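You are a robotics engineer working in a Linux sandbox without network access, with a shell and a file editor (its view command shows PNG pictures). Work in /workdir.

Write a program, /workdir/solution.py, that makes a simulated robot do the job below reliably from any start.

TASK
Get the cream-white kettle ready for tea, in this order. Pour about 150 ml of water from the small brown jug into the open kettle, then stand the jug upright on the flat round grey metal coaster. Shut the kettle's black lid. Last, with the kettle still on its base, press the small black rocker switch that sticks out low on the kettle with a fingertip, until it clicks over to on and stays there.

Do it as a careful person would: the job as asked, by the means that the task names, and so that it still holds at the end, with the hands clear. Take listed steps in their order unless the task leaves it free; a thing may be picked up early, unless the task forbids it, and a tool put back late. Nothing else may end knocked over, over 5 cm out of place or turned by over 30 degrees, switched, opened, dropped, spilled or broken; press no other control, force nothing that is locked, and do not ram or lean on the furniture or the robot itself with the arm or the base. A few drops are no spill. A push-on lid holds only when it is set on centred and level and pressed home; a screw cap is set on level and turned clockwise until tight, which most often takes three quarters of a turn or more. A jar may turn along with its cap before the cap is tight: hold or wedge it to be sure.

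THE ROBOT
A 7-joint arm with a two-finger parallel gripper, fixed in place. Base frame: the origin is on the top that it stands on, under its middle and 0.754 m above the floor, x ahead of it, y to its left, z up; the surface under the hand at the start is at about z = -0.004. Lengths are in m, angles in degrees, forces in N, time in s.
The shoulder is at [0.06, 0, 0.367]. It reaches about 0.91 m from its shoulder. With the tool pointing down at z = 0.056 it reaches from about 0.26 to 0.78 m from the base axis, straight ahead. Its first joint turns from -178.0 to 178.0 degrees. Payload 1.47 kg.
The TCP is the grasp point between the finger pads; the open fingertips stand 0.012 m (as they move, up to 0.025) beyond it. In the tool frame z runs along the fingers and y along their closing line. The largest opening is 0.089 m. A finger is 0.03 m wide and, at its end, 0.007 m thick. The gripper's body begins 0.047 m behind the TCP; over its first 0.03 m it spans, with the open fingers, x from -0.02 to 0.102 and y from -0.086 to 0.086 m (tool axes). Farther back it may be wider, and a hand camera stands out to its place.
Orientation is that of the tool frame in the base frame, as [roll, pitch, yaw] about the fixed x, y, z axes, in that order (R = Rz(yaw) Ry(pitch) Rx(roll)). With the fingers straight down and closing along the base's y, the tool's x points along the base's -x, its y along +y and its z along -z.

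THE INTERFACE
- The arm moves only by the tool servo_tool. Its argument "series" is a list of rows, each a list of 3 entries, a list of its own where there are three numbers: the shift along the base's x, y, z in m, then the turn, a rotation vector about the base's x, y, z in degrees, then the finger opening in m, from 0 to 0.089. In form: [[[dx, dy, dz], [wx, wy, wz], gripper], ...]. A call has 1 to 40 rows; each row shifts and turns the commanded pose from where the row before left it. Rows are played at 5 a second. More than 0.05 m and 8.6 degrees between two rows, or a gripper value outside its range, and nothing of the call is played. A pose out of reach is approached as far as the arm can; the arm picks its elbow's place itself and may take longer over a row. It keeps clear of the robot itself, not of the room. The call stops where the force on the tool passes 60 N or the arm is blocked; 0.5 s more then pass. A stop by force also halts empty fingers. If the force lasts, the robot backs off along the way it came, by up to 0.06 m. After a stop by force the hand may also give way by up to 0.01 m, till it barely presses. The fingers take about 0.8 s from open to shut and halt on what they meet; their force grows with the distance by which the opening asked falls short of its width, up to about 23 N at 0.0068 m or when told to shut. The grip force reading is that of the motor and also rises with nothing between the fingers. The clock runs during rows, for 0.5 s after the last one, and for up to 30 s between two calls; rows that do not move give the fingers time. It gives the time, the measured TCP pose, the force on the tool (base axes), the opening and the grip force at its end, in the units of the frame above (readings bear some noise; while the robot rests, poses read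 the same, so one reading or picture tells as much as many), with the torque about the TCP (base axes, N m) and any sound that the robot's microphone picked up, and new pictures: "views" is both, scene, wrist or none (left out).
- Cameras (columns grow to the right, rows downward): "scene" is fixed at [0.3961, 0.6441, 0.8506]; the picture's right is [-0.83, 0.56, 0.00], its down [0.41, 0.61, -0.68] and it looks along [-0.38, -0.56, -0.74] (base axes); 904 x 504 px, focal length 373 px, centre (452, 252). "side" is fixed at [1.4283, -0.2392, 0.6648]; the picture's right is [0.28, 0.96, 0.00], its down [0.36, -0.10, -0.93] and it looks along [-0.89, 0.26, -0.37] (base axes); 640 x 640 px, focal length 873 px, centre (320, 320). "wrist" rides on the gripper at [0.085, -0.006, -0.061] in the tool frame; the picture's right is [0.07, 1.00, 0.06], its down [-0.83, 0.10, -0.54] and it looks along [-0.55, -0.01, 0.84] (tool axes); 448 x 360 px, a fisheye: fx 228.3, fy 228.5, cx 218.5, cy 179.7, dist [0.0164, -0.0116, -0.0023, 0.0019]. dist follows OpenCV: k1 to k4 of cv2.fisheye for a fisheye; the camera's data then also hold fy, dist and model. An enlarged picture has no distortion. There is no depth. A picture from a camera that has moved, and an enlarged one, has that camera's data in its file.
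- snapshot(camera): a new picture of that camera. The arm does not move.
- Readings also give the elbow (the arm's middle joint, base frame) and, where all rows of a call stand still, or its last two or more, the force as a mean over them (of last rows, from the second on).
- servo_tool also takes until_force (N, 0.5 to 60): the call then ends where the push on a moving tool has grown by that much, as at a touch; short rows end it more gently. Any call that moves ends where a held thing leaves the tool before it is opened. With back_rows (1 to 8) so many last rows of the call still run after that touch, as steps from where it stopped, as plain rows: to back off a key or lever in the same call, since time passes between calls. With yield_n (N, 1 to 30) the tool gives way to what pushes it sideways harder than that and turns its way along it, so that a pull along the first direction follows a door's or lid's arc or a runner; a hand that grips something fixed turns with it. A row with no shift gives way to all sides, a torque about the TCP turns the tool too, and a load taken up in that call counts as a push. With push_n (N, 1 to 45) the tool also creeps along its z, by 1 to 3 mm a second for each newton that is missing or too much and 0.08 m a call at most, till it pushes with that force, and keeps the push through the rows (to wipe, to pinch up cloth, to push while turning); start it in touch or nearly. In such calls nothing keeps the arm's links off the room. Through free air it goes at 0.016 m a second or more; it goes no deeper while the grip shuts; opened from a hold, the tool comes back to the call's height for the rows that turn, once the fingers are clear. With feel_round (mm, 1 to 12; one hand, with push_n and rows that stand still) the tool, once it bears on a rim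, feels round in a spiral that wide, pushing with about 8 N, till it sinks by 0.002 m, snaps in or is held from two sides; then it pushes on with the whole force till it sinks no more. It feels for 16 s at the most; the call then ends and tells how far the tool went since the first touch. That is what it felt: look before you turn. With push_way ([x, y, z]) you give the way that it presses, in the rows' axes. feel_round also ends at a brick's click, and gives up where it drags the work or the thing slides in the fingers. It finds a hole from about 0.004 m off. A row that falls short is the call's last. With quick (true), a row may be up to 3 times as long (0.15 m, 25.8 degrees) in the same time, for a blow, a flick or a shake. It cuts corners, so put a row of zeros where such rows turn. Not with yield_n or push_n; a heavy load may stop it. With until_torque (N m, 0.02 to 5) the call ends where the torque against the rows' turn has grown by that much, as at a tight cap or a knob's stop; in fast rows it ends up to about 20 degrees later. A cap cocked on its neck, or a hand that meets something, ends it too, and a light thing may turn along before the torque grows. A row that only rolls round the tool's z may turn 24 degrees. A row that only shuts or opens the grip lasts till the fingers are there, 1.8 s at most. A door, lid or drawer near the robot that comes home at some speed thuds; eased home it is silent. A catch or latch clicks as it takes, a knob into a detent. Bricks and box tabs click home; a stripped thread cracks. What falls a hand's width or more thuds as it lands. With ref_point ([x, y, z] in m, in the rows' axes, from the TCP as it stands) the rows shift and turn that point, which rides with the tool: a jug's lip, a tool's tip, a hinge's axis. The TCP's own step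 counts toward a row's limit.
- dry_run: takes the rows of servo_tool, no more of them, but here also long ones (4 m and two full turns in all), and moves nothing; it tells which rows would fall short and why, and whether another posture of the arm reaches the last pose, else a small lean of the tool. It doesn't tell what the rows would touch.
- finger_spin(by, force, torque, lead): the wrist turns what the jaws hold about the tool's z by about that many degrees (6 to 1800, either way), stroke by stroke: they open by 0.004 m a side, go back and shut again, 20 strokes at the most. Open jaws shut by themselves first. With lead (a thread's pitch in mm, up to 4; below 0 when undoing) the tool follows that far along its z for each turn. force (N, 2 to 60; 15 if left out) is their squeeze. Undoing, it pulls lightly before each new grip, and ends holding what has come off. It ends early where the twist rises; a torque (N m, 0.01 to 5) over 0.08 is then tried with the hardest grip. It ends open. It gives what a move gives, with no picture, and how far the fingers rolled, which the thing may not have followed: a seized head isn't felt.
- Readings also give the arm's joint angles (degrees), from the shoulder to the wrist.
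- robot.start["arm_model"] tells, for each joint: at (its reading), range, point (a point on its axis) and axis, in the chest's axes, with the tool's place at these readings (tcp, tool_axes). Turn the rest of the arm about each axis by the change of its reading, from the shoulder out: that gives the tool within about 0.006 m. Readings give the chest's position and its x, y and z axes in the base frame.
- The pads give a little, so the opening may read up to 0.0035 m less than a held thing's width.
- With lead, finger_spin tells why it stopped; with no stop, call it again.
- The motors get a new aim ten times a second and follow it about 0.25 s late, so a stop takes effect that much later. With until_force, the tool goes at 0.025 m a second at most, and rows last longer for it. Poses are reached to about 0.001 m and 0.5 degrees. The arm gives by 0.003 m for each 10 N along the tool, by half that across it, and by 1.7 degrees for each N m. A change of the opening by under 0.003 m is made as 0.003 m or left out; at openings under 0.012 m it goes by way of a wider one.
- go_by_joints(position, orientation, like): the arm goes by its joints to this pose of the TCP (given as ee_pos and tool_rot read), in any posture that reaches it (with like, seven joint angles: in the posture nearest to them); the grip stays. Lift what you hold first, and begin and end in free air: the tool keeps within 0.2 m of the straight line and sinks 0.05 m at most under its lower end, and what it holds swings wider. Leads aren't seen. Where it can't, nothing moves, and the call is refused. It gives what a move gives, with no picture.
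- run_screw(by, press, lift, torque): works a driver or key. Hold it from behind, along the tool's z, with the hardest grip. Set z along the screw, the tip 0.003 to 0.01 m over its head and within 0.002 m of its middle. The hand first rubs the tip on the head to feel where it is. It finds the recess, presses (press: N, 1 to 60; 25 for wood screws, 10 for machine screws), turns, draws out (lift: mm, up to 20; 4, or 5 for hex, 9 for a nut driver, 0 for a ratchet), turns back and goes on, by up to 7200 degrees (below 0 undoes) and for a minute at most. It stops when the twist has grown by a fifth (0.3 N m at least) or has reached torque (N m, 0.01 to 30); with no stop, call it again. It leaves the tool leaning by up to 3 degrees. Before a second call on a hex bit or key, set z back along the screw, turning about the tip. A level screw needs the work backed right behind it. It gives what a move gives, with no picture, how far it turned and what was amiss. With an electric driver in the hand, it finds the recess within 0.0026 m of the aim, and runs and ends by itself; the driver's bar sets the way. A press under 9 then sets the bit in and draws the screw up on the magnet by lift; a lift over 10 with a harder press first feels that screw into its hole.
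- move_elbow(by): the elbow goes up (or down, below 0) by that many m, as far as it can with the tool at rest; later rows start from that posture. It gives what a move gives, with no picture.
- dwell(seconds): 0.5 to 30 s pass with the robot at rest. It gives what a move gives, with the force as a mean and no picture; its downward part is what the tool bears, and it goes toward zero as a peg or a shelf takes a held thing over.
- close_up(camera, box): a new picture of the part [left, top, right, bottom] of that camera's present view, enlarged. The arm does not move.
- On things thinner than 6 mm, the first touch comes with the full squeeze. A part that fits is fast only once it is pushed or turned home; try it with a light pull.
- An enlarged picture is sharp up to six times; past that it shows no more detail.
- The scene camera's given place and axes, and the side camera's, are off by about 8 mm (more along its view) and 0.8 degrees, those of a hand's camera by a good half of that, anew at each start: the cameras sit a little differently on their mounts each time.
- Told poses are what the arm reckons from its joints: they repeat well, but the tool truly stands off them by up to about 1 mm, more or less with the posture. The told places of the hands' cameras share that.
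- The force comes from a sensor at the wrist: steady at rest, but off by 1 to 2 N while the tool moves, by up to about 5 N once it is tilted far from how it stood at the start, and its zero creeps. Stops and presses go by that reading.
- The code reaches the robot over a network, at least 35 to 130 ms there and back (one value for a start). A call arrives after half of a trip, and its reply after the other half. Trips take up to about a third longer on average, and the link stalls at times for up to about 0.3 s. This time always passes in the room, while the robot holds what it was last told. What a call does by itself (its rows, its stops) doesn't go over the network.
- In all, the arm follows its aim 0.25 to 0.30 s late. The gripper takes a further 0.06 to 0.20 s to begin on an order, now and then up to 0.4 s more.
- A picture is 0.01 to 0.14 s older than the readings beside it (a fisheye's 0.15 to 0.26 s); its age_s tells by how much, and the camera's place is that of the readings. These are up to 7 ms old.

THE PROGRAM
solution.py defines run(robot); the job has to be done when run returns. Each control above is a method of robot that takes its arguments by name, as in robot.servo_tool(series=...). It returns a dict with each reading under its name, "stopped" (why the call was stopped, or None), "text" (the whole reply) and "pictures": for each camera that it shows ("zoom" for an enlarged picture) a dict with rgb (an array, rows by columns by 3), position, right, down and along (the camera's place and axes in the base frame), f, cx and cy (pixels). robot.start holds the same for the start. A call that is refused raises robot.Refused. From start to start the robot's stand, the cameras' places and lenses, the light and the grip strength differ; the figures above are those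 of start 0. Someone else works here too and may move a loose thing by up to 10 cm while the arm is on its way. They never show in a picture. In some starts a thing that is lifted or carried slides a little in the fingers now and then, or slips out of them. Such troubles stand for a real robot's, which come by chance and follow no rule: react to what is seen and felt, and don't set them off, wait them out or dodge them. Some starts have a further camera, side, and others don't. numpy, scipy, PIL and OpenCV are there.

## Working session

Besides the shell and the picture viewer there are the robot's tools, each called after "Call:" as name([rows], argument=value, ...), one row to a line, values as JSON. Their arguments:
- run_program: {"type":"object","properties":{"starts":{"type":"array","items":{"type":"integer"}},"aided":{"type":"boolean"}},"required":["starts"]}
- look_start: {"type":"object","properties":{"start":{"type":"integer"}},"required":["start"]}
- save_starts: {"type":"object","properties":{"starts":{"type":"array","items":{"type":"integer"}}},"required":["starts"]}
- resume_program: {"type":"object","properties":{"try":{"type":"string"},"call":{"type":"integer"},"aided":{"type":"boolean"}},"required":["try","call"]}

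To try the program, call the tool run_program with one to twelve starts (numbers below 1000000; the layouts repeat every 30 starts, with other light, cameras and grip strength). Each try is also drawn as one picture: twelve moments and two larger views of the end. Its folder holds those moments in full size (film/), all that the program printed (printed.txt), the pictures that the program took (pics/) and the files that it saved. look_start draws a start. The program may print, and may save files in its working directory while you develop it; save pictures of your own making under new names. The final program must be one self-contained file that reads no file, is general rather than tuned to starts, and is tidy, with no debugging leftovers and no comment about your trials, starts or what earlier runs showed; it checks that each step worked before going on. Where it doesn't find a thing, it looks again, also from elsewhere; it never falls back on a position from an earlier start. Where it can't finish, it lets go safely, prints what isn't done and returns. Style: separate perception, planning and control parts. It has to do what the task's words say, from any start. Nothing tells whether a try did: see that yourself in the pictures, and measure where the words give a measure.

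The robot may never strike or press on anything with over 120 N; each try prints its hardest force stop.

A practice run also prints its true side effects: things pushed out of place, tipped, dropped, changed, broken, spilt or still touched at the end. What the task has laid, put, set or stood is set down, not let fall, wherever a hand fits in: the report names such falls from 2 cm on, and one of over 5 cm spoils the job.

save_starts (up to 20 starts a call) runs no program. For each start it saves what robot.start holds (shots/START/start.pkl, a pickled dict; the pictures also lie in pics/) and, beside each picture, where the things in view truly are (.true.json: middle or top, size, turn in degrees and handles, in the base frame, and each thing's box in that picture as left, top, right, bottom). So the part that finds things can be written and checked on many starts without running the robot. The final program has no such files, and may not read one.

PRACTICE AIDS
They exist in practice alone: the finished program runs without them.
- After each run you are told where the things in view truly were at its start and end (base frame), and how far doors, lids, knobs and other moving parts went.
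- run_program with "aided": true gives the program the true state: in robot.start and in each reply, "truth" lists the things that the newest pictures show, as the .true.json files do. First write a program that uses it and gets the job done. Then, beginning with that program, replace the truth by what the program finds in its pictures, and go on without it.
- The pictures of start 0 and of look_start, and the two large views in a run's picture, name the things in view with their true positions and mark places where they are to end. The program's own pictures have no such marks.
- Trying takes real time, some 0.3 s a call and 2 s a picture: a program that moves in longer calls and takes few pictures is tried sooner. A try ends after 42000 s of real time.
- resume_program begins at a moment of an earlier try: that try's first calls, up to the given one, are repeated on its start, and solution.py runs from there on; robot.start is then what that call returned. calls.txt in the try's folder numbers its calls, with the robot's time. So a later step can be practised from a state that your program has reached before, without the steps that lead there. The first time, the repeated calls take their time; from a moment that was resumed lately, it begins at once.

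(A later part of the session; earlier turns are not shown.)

```bash
cd /workdir && cat src/b_perc.py
```

```text
# ======================================================================================
# Perception
# ======================================================================================

class View:
    """A picture, its colours taken relative to the table's, and its camera.

    Its shade is 1 where it is black, -1 where it is light, and 0 where that tells nothing.
    A hand camera's view also has the tool's axes and the mount correction: a shift in the
    tool's axes and a turn in the camera's, one array that all such views share.
    """

    def __init__(self, picture, tool_axes=np.eye(3), mount=np.zeros(6)):
        self.picture, self.tool_axes, self.mount = picture, tool_axes, mount
        self.told = Pose(np.array(picture["position"], float),
                         np.column_stack([picture[k] for k in ("right", "down", "along")]))
        rgb = cv2.GaussianBlur(np.asarray(picture["rgb"], np.float32), (0, 0), 0.6)
        self.colour = rgb / self._table_colour(rgb)
        red, blue = self.colour[..., 0], self.colour[..., 2]
        self.light = self.colour.mean(axis=2)
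        self.warmth = red - blue
        self.tint = self.warmth / (red + blue + 0.08)
        self.brown = np.clip((self.tint - 0.12) / 0.2, 0, 1)
        self.shade = np.clip((0.525 - self.light) / 0.175, -1, 1) * (1 - self.brown)

    @staticmethod
    def _table_colour(rgb):
        pixels = rgb[::3, ::3].reshape(-1, 3) + 1
        level = pixels.mean(axis=1)
        warm = (pixels[:, 0] - pixels[:, 2]) / level
        bright = level >= 0.5 * np.percentile(level, 80)
        pale = warm <= max(0.2, np.percentile(warm[bright], 30))
        return np.median(pixels[bright & pale], axis=0)

    def camera(self, mount=None):
        mount = self.mount if mount is None else mount
        return Pose(self.told.p + self.tool_axes @ mount[:3], self.told.R @ turn(mount[3:], 1))

    def project(self, points):
        """Array coordinates (column, row) of points in the base frame."""
        lens = self.picture
        x, y, z = np.moveaxis(self.camera().inverse().apply(points), -1, 0)
        if lens.get("model") == "fisheye":
            off = np.maximum(np.hypot(x, y), 1e-9)
            angle = np.minimum(np.arctan2(off, z), 1.6)
            gain = angle * np.polyval(np.r_[lens["dist"][::-1], 1], angle ** 2) / off
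        else:
            gain = 1 / np.maximum(z, 0.01)
        return np.stack([lens["cx"] + lens["f"] * x * gain,
                         lens["cy"] + lens.get("fy", lens["f"]) * y * gain], axis=-1) - 0.5

    def hull(self, points):
        """The outline round these points, in sixteenths of a pixel."""
        return cv2.convexHull(np.round(self.project(points) * 16).astype(np.int32))

    def disregard(self, centre, radius):
        """Take no shade from where a ball stands in the way."""
        spokes = unit(np.array([v for v in product((-1.0, 0.0, 1.0), repeat=3) if any(v)]))
        cv2.fillConvexPoly(self.shade, self.hull(centre + radius * spokes), 0, shift=4)

    def sample(self, layer, points, outside=0.0):
        column, row = np.moveaxis(self.project(points), -1, 0)
        planes = [map_coordinates(plane, [row, column], order=1, cval=outside)
                  for plane in np.moveaxis(np.atleast_3d(layer), -1, 0)]
        return planes[0] if layer.ndim == 2 else np.stack(planes, axis=-1)


def table_grid(middle, reach, step):
    """A level square grid of places, indexed [x, y]."""
    span = np.arange(-round(reach / step), round(reach / step) + 1) * step
    return middle + np.stack(np.broadcast_arrays(span[:, None], span[None], 0.0), axis=-1)


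def within_reach(places):
    distance = np.linalg.norm((places - SHOULDER)[..., :2], axis=-1)
    return (distance > 0.14) & (distance < 0.85)


def best_places(score, places, count):
    peaks = np.argwhere(score == maximum_filter(score, 5))
    peaks = sorted(peaks, key=lambda i: -score[tuple(i)])[:count]
    return [(places[tuple(i)], float(score[tuple(i)])) for i in peaks]


def climb(score, start, steps, rounds):
    """Maximise a score by steps along each coordinate, halving them after every round."""
    best, value = np.array(start, float), score(start)
    for level in range(rounds):
        moves = np.vstack([np.diag(steps), -np.diag(steps)]) / 2 ** level
        for _ in range(12):
            values = [score(best + move) for move in moves]
            if max(values) <= value:
                break
            best, value = best + moves[np.argmax(values)], max(values)
    return best


def strongest_edges(view, layer, points, normals, band, sign=0):
    """For each point, how far along its normal the layer changes most, and how strongly.

    With a sign, only a rise (+1) or a fall (-1) counts; without, the layer has colours.
    """
    offsets = np.linspace(-band, band, 25)
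    values = view.sample(layer, points[:, None] + normals[:, None] * offsets[:, None], np.nan)
    slope = gaussian_filter1d(values, 1.2, axis=1, order=1, mode="nearest")
    strength = np.nan_to_num(sign * slope if sign else np.linalg.norm(slope, axis=-1))
    peak = np.clip(strength.argmax(axis=1), 1, len(offsets) - 2)
    before, top, after = (strength[np.arange(len(points)), peak + k] for k in (-1, 0, 1))
    part = np.clip(0.5 * (after - before) / np.maximum(2 * top - before - after, 1e-9), -1, 1)
    return offsets[peak] + part * (offsets[1] - offsets[0]), top


@dataclass
class Sighting:
    """A level round edge in one view: rays in the camera's frame, and the share found."""
    view: View
    rays: np.ndarray
    share: float
    centre: np.ndarray
    radius: float

    def misses(self, centre, radius, mount=None):
        """By how many pixels each ray misses this level circle."""
        camera = self.view.camera(mount)
        rays = self.rays @ camera.R.T
        reach = (centre[2] - camera.p[2]) / rays[:, 2]
        off = np.linalg.norm(camera.p + rays * reach[:, None] - centre, axis=1) - radius
        return off / reach * self.view.picture["f"]


def trace_circle(view, layer, centre, radius, band, sign=0):
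    """Follow a level round edge that lies near the given circle."""
    spokes = ring(1, 0, 72)
    terms = np.c_[spokes[:, :2], np.ones(len(spokes))]
    pixel = np.linalg.norm(view.camera().p - centre) / view.picture["f"]
    triples = np.array([(np.arange(3) * gap + first) % 72
                        for gap in (10, 16, 24) for first in range(0, 72, 2)])
    for width in (max(band, 4 * pixel), 4 * pixel, 3 * pixel):
        points = centre + radius * spokes
        offset, strength = strongest_edges(view, layer, points, spokes, width, sign)
        clear = strength > max(0.15 * np.percentile(strength, 75), 1e-3)
        guesses = np.linalg.solve(terms[triples], offset[triples][..., None])[..., 0]
        agree = (np.abs(guesses @ terms.T - offset) < max(0.8 * pixel, 0.1 * width)) & clear
        good = agree[agree.sum(axis=1).argmax()]
        change = np.linalg.lstsq(terms * good[:, None], offset * good, rcond=0.05)[0]
        centre, radius = centre + np.r_[change[:2], 0], radius + change[2]
    rays = unit(view.camera().inverse().apply((points + spokes * offset[:, None])[good]))
    return Sighting(view, rays, float(good.mean()), centre, radius)


def jug_evidence(view, places):
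    """How much each place looks like a brown jug with no brown around it."""
    sight = unit(places + 0.06 * UP - view.camera().p)
    across = unit(np.cross(sight, [0.01, 0.0, 1.0]))
    halo = np.stack([across, np.cross(sight, across), sight], axis=-2)
    around = places[..., None, :] + 0.06 * UP + ring(0.088, 0, 14) @ halo
    wall = places[..., None, :] + np.vstack([ring(0.041, 0.105, 12), ring(0.038, 0.085, 6)])
    return (view.sample(view.brown, wall).mean(axis=-1)
            - 2 * view.sample(view.brown, around).mean(axis=-1))


def find_jug(views, middle, reach):
    """Where about the jug stands, or None."""
    places = table_grid(middle, reach, max(0.004, reach / 90))
    score = np.mean([np.maximum(jug_evidence(view, places), 0) for view in views], axis=0)
    place, value = best_places(score * within_reach(places), places, 1)[0]
    return place if value > 0.45 / np.sqrt(len(views)) else None


def sight_jug_rim(view, place):
    rim = trace_circle(view, view.warmth, place + JUG_HEIGHT * UP, JUG_RIM, 0.018, sign=-1)
    return rim if rim.share > 0.4 and abs(rim.radius / JUG_RIM - 1) < 0.16 else None


def find_handle(views, jug):
    """The direction of the jug's handle: where a narrow brown bar stands out from it."""
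    yaws = np.arange(0.0, 360.0, 0.5)
    bar = upright_curve(JUG_HANDLE[:5], 12)[2:] * jug.size
    points = jug.foot + heading(yaws)[:, None] * bar[:, :1] + UP * bar[:, 2:]
    side = heading(yaws + 90)[:, None]
    score = np.zeros(len(yaws))
    for view in views:
        on = np.mean([view.sample(view.warmth, points + side * d)
                      for d in (-0.004, 0, 0.004)], axis=0)
        beside = np.max([view.sample(view.warmth, points + side * d)
                         for d in (-0.011, 0.011)], axis=0)
        score += (on - beside).mean(axis=1)
    return float(yaws[gaussian_filter1d(score, 2, mode="wrap").argmax()])


def water_level(rim, jug):
    """How high the water stands in the jug, or None: it shows grey against the far wall."""
    view, top = rim.view, jug.at(JUG_HEIGHT * UP)
    off = least_squares(lambda x: rim.misses(top + [x[0], x[1], 0], x[2]), [0, 0, JUG_RIM]).x
    foot = jug.foot + [off[0], off[1], 0]
    spokes = heading(bearing(foot - view.camera().p) + np.linspace(-60, 60, 41))

    def shore(level):
        return foot + jug.size * (spokes * (jug_radius(level) - JUG_WALL) + UP * level)

    def contrast(level):
        return np.median(view.sample(view.tint, shore(level) + 0.002 * spokes)
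                         - view.sample(view.tint, shore(level) - 0.003 * spokes))

    def miss(level):
        return abs(np.median(strongest_edges(view, view.tint, shore(level), spokes, 0.004, 1)[0]))

    rough = max(np.arange(JUG_FLOOR, 0.08, 0.002), key=contrast)
    if contrast(rough) < 0.08:
        return None
    return float(min(rough + np.linspace(-0.008, 0.008, 65), key=miss))


def fit_held_jug(view, tool, held, size):
    """Follow the held jug by the near edge of its mouth, which is dark whatever lies behind.

    Between the pads it can sink and lean. Returns its pose in the tool's frame, or None.
    """
    eye = (tool @ held).inverse().apply(view.camera().p)
    spokes = heading(bearing(eye) + np.linspace(-50, 50, 60))
    edge = (spokes * (JUG_RIM - JUG_WALL) + JUG_HEIGHT * UP) * size
    for band in (0.012, 0.008, 0.005, 0.003, 0.003):
        points = (tool @ held).apply(edge)
        inward = unit(np.cross(np.gradient(points, axis=0), points - view.camera().p))
        offset, strength = strongest_edges(view, np.log(view.light + 0.1), points, inward, band, -1)
        normals = inward @ tool.R
        terms = np.c_[normals[:, 2], np.cross(held.apply(edge), normals)[:, 0] / 0.03]
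        clear = np.clip(strength / (abs(np.median(strength)) + 1e-6), 0, 1)
        change = np.zeros(2)
        for scale in band * np.geomspace(1, 0.1, 8):
            weighted = terms.T * clear / (1 + ((offset - terms @ change) / scale) ** 2)
            change = np.linalg.solve(weighted @ terms + 0.1 * np.eye(2), weighted @ offset)
        slip = Rotation.from_rotvec([change[1] / 0.03, 0, 0]).as_matrix()
        held = Pose(change[0] * UP, slip) @ held
    found = (np.abs(offset - terms @ change) < 0.0008) & (strength > 0.02)
    DBG[:] = [found.mean(), np.median(strength)]
    return held if found.mean() > 0.55 else None


def find_coaster(views, middle, reach, others):
    """Where about a round edge of the coaster's size lies on the table, or None."""
    step = 0.0025
    places = table_grid(middle, reach + COASTER_RADIUS, step)
    spot = table_grid(np.zeros(3), COASTER_RADIUS + 0.01, step)
    spot = spot[..., 0] + 1j * spot[..., 1]
    band = np.exp(-0.5 * ((np.abs(spot) - COASTER_RADIUS) / 0.002) ** 2)
    pattern = band * np.exp(2j * np.angle(spot)) / band.sum()
    disc = (np.abs(spot) < COASTER_RADIUS + 0.01).astype(float)
    score = np.zeros(places.shape[:2])
    for view in views:
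        top = places + COASTER_HEIGHT * UP
        plan = cv2.GaussianBlur(view.sample(view.colour, top), (0, 0), 1.0)
        slope = np.gradient(plan, axis=0) + 1j * np.gradient(plan, axis=1)
        grain = (slope ** 2).sum(axis=2) / ((np.abs(slope) ** 2).sum(axis=2) + 0.012 ** 2)
        roundness = (cv2.filter2D(grain.real, -1, pattern.real)
                     + cv2.filter2D(grain.imag, -1, pattern.imag))
        foreign = (view.sample(view.tint, top) > 0.35) | (plan.mean(axis=2) < 0.15)
        score += np.maximum(roundness - 2 * cv2.filter2D(1.0 * foreign, -1, disc / disc.sum()), 0)
    for other in others:
        score[np.linalg.norm((places - other.foot)[..., :2], axis=-1) < 0.06] = 0
    place, value = best_places(score * within_reach(places) / len(views), places, 1)[0]
    return place if value > 0.45 / np.sqrt(len(views)) else None


def sight_coaster(view, place):
    edge = trace_circle(view, view.colour, place + COASTER_HEIGHT * UP, COASTER_RADIUS, 0.01)
    return edge if edge.share > 0.55 and abs(edge.radius / COASTER_RADIUS - 1) < 0.12 else None


def coaster_shows(view, coaster):
    """Whether the near part of the coaster's edge, all that a jug leaves of it, is in place."""
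    spokes = heading(bearing(view.camera().p - coaster.foot) + np.linspace(-55, 55, 30))
    edge = coaster.foot + COASTER_HEIGHT * UP + spokes * COASTER_RADIUS * coaster.size
    offset, strength = strongest_edges(view, view.colour, edge, spokes, 0.01)
    DBG[:] = [np.mean((np.abs(offset) < 0.005) & (strength > 0.015)), np.median(offset), np.median(strength)]
    return np.mean((np.abs(offset) < 0.005) & (strength > 0.015)) > 0.7


def lid_outline(angle):
    disc = [LID_RADIUS, 0, 0] + np.vstack([ring(LID_RADIUS, -0.003), ring(LID_RADIUS, 0.004)])
    return lid_pose(angle).apply(disc)


def paddle_outline(angle):
    return switch_pose(angle).apply(list(product(
        PADDLE_SPAN, (-PADDLE_HALF_WIDTH, PADDLE_HALF_WIDTH),
        (-PADDLE_HALF_THICKNESS, PADDLE_HALF_THICKNESS))))


def kettle_parts(eye, lid):
    """The kettle as convex parts (points, shade), the farthest from the eye first."""
    bar = upright_curve(KETTLE_HANDLE, 8)
    girth = KETTLE_HANDLE_TUBE * np.vstack([np.eye(3), -np.eye(3)])
    fittings = [np.vstack([a + girth, b + girth]) for a, b in zip(bar, bar[1:])]
    fittings.append(paddle_outline(0))
    facing = [unit(part.mean(axis=0)[:2]) @ eye[:2] > 0.03 for part in fittings]
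    mouth = np.vstack([ring(KETTLE_RIM - 0.004, KETTLE_HEIGHT),
                       [SPOUT_REACH - 0.008, 0, KETTLE_HEIGHT]])
    body = np.vstack([ring(KETTLE_FOOT, KETTLE_FOOT_HEIGHT), ring(KETTLE_RIM, KETTLE_HEIGHT)])
    return ([(np.vstack([ring(BASE_RADIUS, 0), ring(BASE_RADIUS, BASE_HEIGHT)]), 1.0)]
            + [(part, 1.0) for part, near in zip(fittings, facing) if not near]
            + [(body, -0.5)]
            + [(part, 1.0) for part, near in zip(fittings, facing) if near]
            + [(mouth, 0.7), (lid_outline(lid), 1.0)])


def outline_match(view, thing, parts):
    """How well the drawn parts agree with the picture's shade, and how well they could."""
    drawing = np.full(view.shade.shape, 100, np.uint8)
    hulls = [view.hull(thing.at(points)) for points, _ in parts]
    for hull, (_, shade) in zip(hulls, parts):
        cv2.fillConvexPoly(drawing, hull, int(100 + 100 * shade), cv2.LINE_AA, 4)
    corners = np.maximum(np.vstack(hulls)[:, 0] // 16, 0)
    (left, top), (right, bottom) = corners.min(axis=0), corners.max(axis=0) + 2
    agreement = (drawing[top:bottom, left:right] / 100 - 1) * view.shade[top:bottom, left:right]
    return np.array([agreement.sum(), np.abs(agreement).sum() + 1])


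def kettle_match(views, kettle, lid):
    """The areas, in square metres, over which the views do and could agree with the kettle."""
    total = np.zeros(2)
    for view in views:
        eye = kettle.pose.inverse().apply(view.camera().p)
        pixel = np.linalg.norm(eye - 0.2 * UP) / view.picture["f"]
        total += outline_match(view, kettle, kettle_parts(eye, lid)) * pixel ** 2
    return total / len(views)


def kettle_likeness(view, kettle, lid):
    """From -1 to 1, how much the view looks as if the kettle stood there."""
    return np.divide(*kettle_match([view], kettle, lid))


def fit_kettle(views, kettle, lid, rounds=4):
    """Shift and turn the kettle till its drawing fits the views best."""
    drawn = [kettle_parts(kettle.pose.inverse().apply(view.camera().p), lid) for view in views]

    def moved(by):
        return Thing(kettle.foot + [by[0], by[1], 0], kettle.yaw + by[2])

    def match(by):
        return sum(outline_match(view, moved(by), parts)[0] for view, parts in zip(views, drawn))

    return moved(climb(match, np.zeros(3), [0.006, 0.006, 5.0], rounds))


def paddle_match(view, kettle, angle):
    """How well the switch's paddle, at this angle, stands out dark from what is around it."""
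    paddle = paddle_outline(angle)
    around = paddle + 0.5 * (paddle - paddle[:4].mean(axis=0)) * [1, 1, 0]
    return outline_match(view, kettle, [(around, -0.7), (paddle, 1.0)])[0]


def fit_paddle(view, kettle):
    """Shift the kettle by the little that brings its switch to where the view shows it."""
    places = table_grid(kettle.foot, 0.007, 0.001).reshape(-1, 3)
    return max((Thing(place, kettle.yaw) for place in places),
               key=lambda shifted: paddle_match(view, shifted, 0))


def kettle_evidence(view, places):
    """How much each place looks like a light body with a dark mouth on a dark base."""
    toward = unit((view.camera().p - places) * [1, 1, 0] + 1e-9)
    axes = np.stack([toward, np.cross(UP, toward), np.broadcast_to(UP, toward.shape)], axis=-2)
    front = heading(np.linspace(-50, 50, 6))

    def shade(points, outside):
        return view.sample(view.shade, places[..., None, :] + points @ axes, outside).mean(axis=-1)

    return (shade(ring(0.045, KETTLE_HEIGHT, 8), -1) + shade(front * 0.085 + 0.018 * UP, -1)
            - shade(np.vstack([front * 0.074 + 0.06 * UP, front * 0.063 + 0.18 * UP]), 1)
            - shade(front * 0.115, 1)) / 4


def find_kettles(views, middle, reach, lid):
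    """Where and how the kettle may stand, the likeliest first."""
    places = table_grid(middle, reach, 0.008)
    score = np.mean([kettle_evidence(view, places) for view in views], axis=0)
    found = []
    for place, evidence in best_places(np.where(within_reach(places), score, -1), places, 4):
        turned = max((Thing(place, yaw) for yaw in range(0, 360, 20)),
                     key=lambda kettle: kettle_match(views, kettle, lid)[0])
        kettle = fit_kettle(views, turned, lid, rounds=2)
        found.append((evidence + np.divide(*kettle_match(views, kettle, lid)), kettle))
    DBG[:] = sorted([round(float(v), 2) for v, _ in found])
    return [kettle for value, kettle in sorted(found, key=lambda entry: -entry[0]) if value > 1.15]


@dataclass(eq=False)
class RoundThing(Thing):
    """A thing with a level round edge (radius, height), lifted so far off the table."""
    edge: tuple = (JUG_RIM, JUG_HEIGHT)
    lift: float = 0.0
    sightings: list = field(default_factory=list)


class Scene:
    """What is known of the things, the table's height and the hand camera's mount.

    lid_angles lists how the kettle's lid may stand.
    """

    def __init__(self):
        self.mount, self.table = np.zeros(6), 0.0
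        self.jug = self.coaster = self.kettle = None
        self.lid_angles = (LID_OPEN,)
        self._landmarks = []

    def confirm(self, thing, sighting):
        """Take a sighting in, unless there is none or it doesn't go with the earlier ones."""
        if sighting is None:
            return False
        thing.sightings.append(sighting)
        things = [other for other in self._landmarks
                  if other is not thing and len(other.sightings) > 1] + [thing]
        fit = self._adjust(things)
        if np.sqrt(np.mean(fit.fun[-len(sighting.rays):] ** 2)) > 2.0:
            thing.sightings.pop()
            return False
        self._landmarks, self.mount[:], self.table = things, fit.x[:6], fit.x[6]
        for other, (x, y, size) in zip(things, fit.x[7:].reshape(-1, 3)):
            other.foot, other.size = np.array([x, y, self.table + other.lift]), size
        if self.kettle:
            self.kettle.foot[2] = self.table
        return True

    def _adjust(self, things):
        """Fit the mount, the table's height and the things' places and sizes to all sightings."""
        def misfit(guess):
            mount, table = guess[:6], guess[6]
            parts = [mount[:3] / 0.004, mount[3:] / 0.4, [table / 0.015]]
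            for thing, (x, y, size) in zip(things, guess[7:].reshape(-1, 3)):
                radius, height = size * np.array(thing.edge)
                centre = np.array([x, y, table + thing.lift + height])
                parts.append([(size - 1) / 0.01])
                parts += [0.7 * seen.misses(centre, radius, mount) for seen in thing.sightings]
            return np.concatenate(parts)

        start = [self.mount, [self.table]] + [[*thing.foot[:2], thing.size] for thing in things]
        return least_squares(misfit, np.concatenate(start), x_scale="jac")
```

```bash
cd /workdir && cat src/c_plan.py
```

```text
# ======================================================================================
# Planning
# ======================================================================================

MARGIN = 0.007
LINK_RADIUS = 0.055
JOINT_SLACK, LEAST_BEND = (10, 10, 10, 3, 10, 10, 10), 18
CLUTTER_HEIGHT, FREE_AROUND = 0.26, 0.27
TRAVEL_HEIGHTS = (0.0, 0.28, 0.34, 0.40, 0.46)
GRIP_HEIGHT = 0.081
HOVER = 0.02
POISED_TILT = 40.0
WEIR_TILT = 4.5

# Obstacles are posts with rounded corners: x, y, half their sides, corner radius, top.
ROBOT_STAND = [(0.0, 0.046, 0.14, 0.174, 0.0, 0.10), (0.06, 0.0, 0.0, 0.0, 0.06, 0.43),
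               (-0.09, 0.17, 0.0, 0.0, 0.03, 1.5)]


def carried(pose, balls):
    return np.c_[pose.apply(balls[:, :3]), balls[:, 3]]


def jug_balls(size):
    skin = [ring(radius, height, 16) for radius, height in JUG_PROFILE]
    points = size * np.vstack(skin + [upright_curve(JUG_HANDLE, 6)])
    return np.c_[points, np.zeros(len(points))]


class Room:
    """The obstacles. The table is taken to be cluttered, except around the things at hand."""

    def __init__(self, scene, without=()):
        posts = list(ROBOT_STAND)

        def stand(thing, shapes):
            for x, y, radius, top in shapes:
                x, y, top = thing.at([x, y, top])
                posts.append((x, y, 0.0, 0.0, radius * thing.size, top))

        if scene.kettle:
            heights = np.linspace(KETTLE_FOOT_HEIGHT, KETTLE_HEIGHT, 7)[1:]
            radii = np.linspace(KETTLE_FOOT, KETTLE_RIM, 7)[:-1]
            stand(scene.kettle, [(0, 0, radius, top) for radius, top in zip(radii, heights)]
                  + [(x, 0, 0.013, z + KETTLE_HANDLE_TUBE) for x, z in KETTLE_HANDLE[:3]]
                  + [(0, 0, BASE_RADIUS, BASE_HEIGHT), (SPOUT_REACH - 0.02, 0, 0.02, KETTLE_HEIGHT)])
        if scene.kettle and "lid" not in without:
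            lid = np.vstack([ring(LID_RADIUS - 0.007, 0, 32) + [LID_RADIUS, 0, 0],
                             [KNOB_ALONG, 0, KNOB_HEIGHT - 0.007]])
            stand(scene.kettle, [(x, y, 0.007, z + 0.007)
                                 for x, y, z in lid_pose(max(scene.lid_angles)).apply(lid)])
        if scene.jug and "jug" not in without:
            stand(scene.jug, [(0, 0, 0.048, JUG_HEIGHT), (0.07, 0, 0.016, 0.1)])
        self.posts, self.table = np.array(posts), scene.table
        self.free = [thing.foot for thing in (scene.kettle, scene.jug, scene.coaster) if thing]
        if scene.kettle:
            self.free.append(scene.kettle.at(switch_pose(0).p))

    def clearance(self, balls):
        """The least gap between the balls and the posts."""
        outside = np.abs(balls[:, None, :2] - self.posts[:, :2]) - self.posts[:, 2:4]
        aside = np.linalg.norm(np.maximum(outside, 0), axis=-1) - self.posts[:, 4]
        above = balls[:, None, 2] - self.posts[:, 5]
        gaps = np.hypot(np.maximum(aside, 0), np.maximum(above, 0)).min(axis=1)
        return float((gaps - balls[:, 3]).min())

    def headroom(self, balls):
        """The least gap between the balls and the table, or what may stand on it."""
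        floor = np.full(len(balls), self.table + CLUTTER_HEIGHT)
        for place in self.free:
            floor[np.linalg.norm(balls[:, :2] - place[:2], axis=1) < FREE_AROUND] = self.table
        return float((balls[:, 2] - balls[:, 3] - floor).min())


class Kinematics:
    def __init__(self, start):
        model, chest = start["arm_model"], np.array(start["chest position"])
        self.zero, self.limits = np.array(model["at"]), np.array(model["range"])
        self.points, self.axes = chest + model["point"], unit(np.array(model["axis"]))
        self.tool = Pose(chest + model["tcp"], np.array(model["tool_axes"]).T)

    def forward(self, joints):
        """The tool's pose, and a point and the axis of each joint."""
        swings = turn(self.axes * (joints - self.zero)[:, None], 1)
        link, points, axes = Pose(np.zeros(3), np.eye(3)), [], []
        for point, axis, swing in zip(self.points, self.axes, swings):
            points.append(link.apply(point))
            axes.append(link.R @ axis)
            link = link @ Pose(point - swing @ point, swing)
        return link @ self.tool, np.array(points), np.array(axes)

    def solve(self, pose, joints):
        """The joint angles that reach the pose with the least change, or None."""
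        for _ in range(30):
            tool, points, axes = self.forward(joints)
            shift, twist = tool.change_to(pose)
            error = np.r_[shift, 0.3 * np.radians(twist)]
            if np.linalg.norm(error) < 0.001:
                slack = np.minimum(joints - self.limits[:, 0], self.limits[:, 1] - joints)
                return joints if (slack > JOINT_SLACK).all() and joints[3] > LEAST_BEND else None
            rates = np.vstack([np.cross(axes, tool.p - points).T, 0.3 * axes.T])
            step = np.degrees(rates.T @ np.linalg.solve(rates @ rates.T + 1e-4 * np.eye(6), error))
            joints = joints + step * min(1, 20 / np.abs(step).max())
        return None

    def postures(self, pose):
        """Ways to hold the pose, from the elbow straight up to the elbow well to one side."""
        facing = bearing(pose.apply([0, 0, -0.25]) - SHOULDER)
        roll = (facing - bearing(pose.R[:, 0]) + 180) % 360 - 180
        seeds = [np.array([facing - swivel, 0, swivel, 90, 0, 80, roll])
                 for swivel in (0, 35, -35, 70, -70)]
        return [joints for joints in (self.solve(pose, seed) for seed in seeds) if joints is not None]


class Router:
    """Finds ways for the arm, with its hand opened so far and perhaps a load in it."""

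    def __init__(self, kinematics, opening, load=None):
        self.kinematics, self.hand, self.load = kinematics, hand_balls(opening), load

    def is_clear(self, joints, room):
        tool, points, axes = self.kinematics.forward(joints)
        hand, elbow, wrist = carried(tool, self.hand), points[3], points[5]
        upper_arm = np.linspace(points[1], points[2], 6)
        links = np.vstack([upper_arm[-1], elbow + np.outer([-0.04, 0.04], axes[3]),
                           np.linspace(wrist - 0.33 * axes[4], wrist, 7),
                           wrist + np.outer([-0.035, 0.035], axes[5])])
        balls = np.vstack([hand, np.c_[links, np.full(len(links), LINK_RADIUS)]])
        gaps = [room.clearance(balls), room.headroom(balls), elbow[2] - SHOULDER[2] - 0.1,
                (cdist(hand[:, :3], upper_arm) - hand[:, 3:]).min() - LINK_RADIUS]
        if self.load is not None:
            gaps.append(room.clearance(carried(tool, self.load)))
        return min(gaps) > MARGIN

    def rehearse(self, joints, poses, room):
        """The joint angles after going straight through the poses, or None if it can't."""
        if joints is None:
            return None
        for pose in poses_along(self.kinematics.forward(joints)[0], poses, 0.025, 10):
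            joints = self.kinematics.solve(pose, joints)
            if joints is None or not self.is_clear(joints, room):
                return None
        return joints

    def approaches(self, joints, here, work, room, work_room):
        """Ways up, across and down to the work's first pose, from where it can be done."""
        floor = max(here.p[2], work[0].p[2])
        for height in sorted({max(height, floor) for height in TRAVEL_HEIGHTS}):
            way = [here.raised_to(height), work[0].raised_to(height), work[0]]
            if self.rehearse(self.rehearse(joints, way, room), work[1:], work_room) is not None:
                yield way

    def fresh_posture(self, work, room, work_room):
        """A pose high above the work and joint angles there that suit it, or None."""
        above = work[0].raised_to(TRAVEL_HEIGHTS[-1])
        for joints in self.kinematics.postures(above):
            if any(self.approaches(joints, above, work, room, work_room)):
                return above, joints
        return None


def hand_axes(yaw, lean=0.0):
    """Fingers down and the camera toward the yaw; a lean swings the fingertips that way."""
    return turn(UP, yaw) @ turn([0, -1, 0], lean) @ np.diag([1.0, -1.0, -1.0])


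def viewpoints(place, height, slant, yaw):
    """Poses from which the hand's camera sees a place; with a slant, it stands beyond it."""
    for swing in (0, 30, -30, 60, -60, 180):
        eye = place + height * (UP + np.tan(np.radians(slant)) * heading(yaw + swing))
        axes = hand_axes(yaw + swing, max(0, 12 - slant))
        yield Pose(eye - axes @ HAND_CAMERA, axes)


@dataclass
class Grasp:
    """From above, one finger inside the jug: so far round from its handle, and so far out."""
    angle: float
    radius: float
    opening: float
    width: float
    side: int

    def tool_pose(self, jug):
        return Pose(jug.at(heading(self.angle) * self.radius + GRIP_HEIGHT * UP),
                    hand_axes(jug.yaw + self.angle + 90 * self.side))


# Spanning the wall and the handle holds firmest; the wall alone will do where that can't be.
GRASPS = ([Grasp(0, 0.059, 0.07, 0.0495, side) for side in (-1, 1)]
          + [Grasp(angle, 0.039, 0.04, 0.011, side)
             for angle in (60, -60, 120, -120, 180) for side in (-1, 1)])


@dataclass
class Hold:
    """The jug in the hand: its pose in the tool's frame, as it is and as it looks."""
    grasp: Grasp
    pose: Pose
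    seen: Pose

    def standing(self, foot, yaw):
        """The tool's pose when the jug stands upright there."""
        return Pose(foot, turn(UP, yaw)) @ self.pose.inverse()

    def pouring(self, kettle, way, tilt):
        """The tool's pose when the jug leans so far, its lip over the kettle's mouth."""
        toward = heading(kettle.yaw + way)
        over = np.interp(tilt, [0, 30, 50, 60, 75, 90], [0.135, 0.11, 0.072, 0.058, 0.038, 0.03])
        target = kettle.at([0.018, 0, KETTLE_HEIGHT + 0.002 + over]) - 0.008 * toward
        lip = JUG_HEIGHT * UP - JUG_RIM * heading(self.grasp.angle)
        axes = turn(np.cross(UP, toward), tilt) @ turn(UP, kettle.yaw + way - bearing(lip))
        return Pose(target - axes @ lip, axes) @ self.pose.inverse()


def picking(grasp, jug):
    """The hold that a grasp gives, and the poses before, at and after it."""
    at = grasp.tool_pose(jug)
    held = at.inverse() @ jug.pose
    return Hold(grasp, held, held), [at.shifted(0.08 * UP), at, at.shifted(HOVER * UP)]


def pouring_ways(grasp):
    """Directions to pour in, from the spout's: across the kettle, past its open lid."""
    return [way * grasp.side for way in (90, 105, 75, -90, -105)]


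def tilt_that_leaves(volume, size):
    """The tilt after which so much stays in the jug; water has to stand over the lip to run."""
    def excess(tilt):
        kept = max(jug_content(level, tilt) for level in np.linspace(0.08, JUG_HEIGHT, 16))
        return kept * size ** 3 - volume

    return WEIR_TILT + (brentq(excess, 5, 95) if excess(95) < 0 else 95)


def standing_yaws(jug):
    return jug.yaw + np.array([0, -30, 30, -60, 60, -90, 90, -135, 135])


def lid_sweep(kettle, yaw):
    """Poses in which the shut fingers come down behind the lid's knob and push it over."""
    axes, ahead = hand_axes(kettle.yaw + yaw), heading(kettle.yaw)
    front = np.abs(ahead @ axes)[:2] @ FINGERTIP[:2]
    arc = [Pose(kettle.at(lid_pose(angle).apply([0.068, 0, 0.027])) - front * ahead
                + UP * (FINGERTIP[2] - np.interp(angle, [25, 55], [-0.008, 0.007])), axes)
           for angle in np.linspace(LID_OPEN, 25, 12)]
    behind = arc[0].shifted(-0.015 * ahead)
    return [behind.shifted(0.07 * UP), behind] + arc


def lid_press(kettle, yaw):
    """The pose in which the shut fingers touch the knob of the shut lid."""
    knob = kettle.at(lid_pose(0).apply([KNOB_ALONG, 0, KNOB_HEIGHT]))
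    return Pose(knob + FINGERTIP[2] * UP, hand_axes(kettle.yaw + yaw))


def switch_touch(kettle, axes):
    """The pose in which the lowest part of the fingertip touches the switch's paddle."""
    corners = np.array(list(product((-1, 1), (-1, 1), (1,)))) * FINGERTIP @ axes.T
    lowest = np.average(corners, axis=0, weights=np.exp(-corners[:, 2] / 0.003))
    lowest[2] = corners[:, 2].min()
    paddle = switch_pose(0).apply([np.mean(PADDLE_SPAN) + 0.002, 0, PADDLE_HALF_THICKNESS])
    return Pose(kettle.at(paddle) - lowest, axes)


def switch_stroke(kettle, axes):
    """Poses from a look at the paddle, along the fingers to just over it, and through it."""
    touch = switch_touch(kettle, axes)
    return [touch.shifted(0.025 * UP - 0.04 * axes[:, 2]), touch.shifted(0.012 * UP),
            touch.shifted(-0.012 * UP)]


def switch_attitudes(kettle, room):
    """The tool's axes for pressing the switch: roomy ones first, and of those the upright."""
    outward, hand, rated = kettle.yaw + SWITCH_BEARING, hand_balls(0), []
    for lean, way, yaw in product(range(10, 60, 8), range(-90, 91, 10), range(0, 360, 15)):
        axes = turn(heading(outward + way + 90), lean) @ hand_axes(outward + yaw)
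        balls = carried(switch_stroke(kettle, axes)[-1], hand)
        gap = min(room.clearance(balls[2:]), room.clearance(balls[:2]) + 0.01,
                  room.headroom(balls[2:]))
        if gap > MARGIN:
            rated.append((min(gap, 0.024) - 0.0001 * lean, axes))
    return [axes for _, axes in sorted(rated, key=lambda entry: -entry[0])]
```

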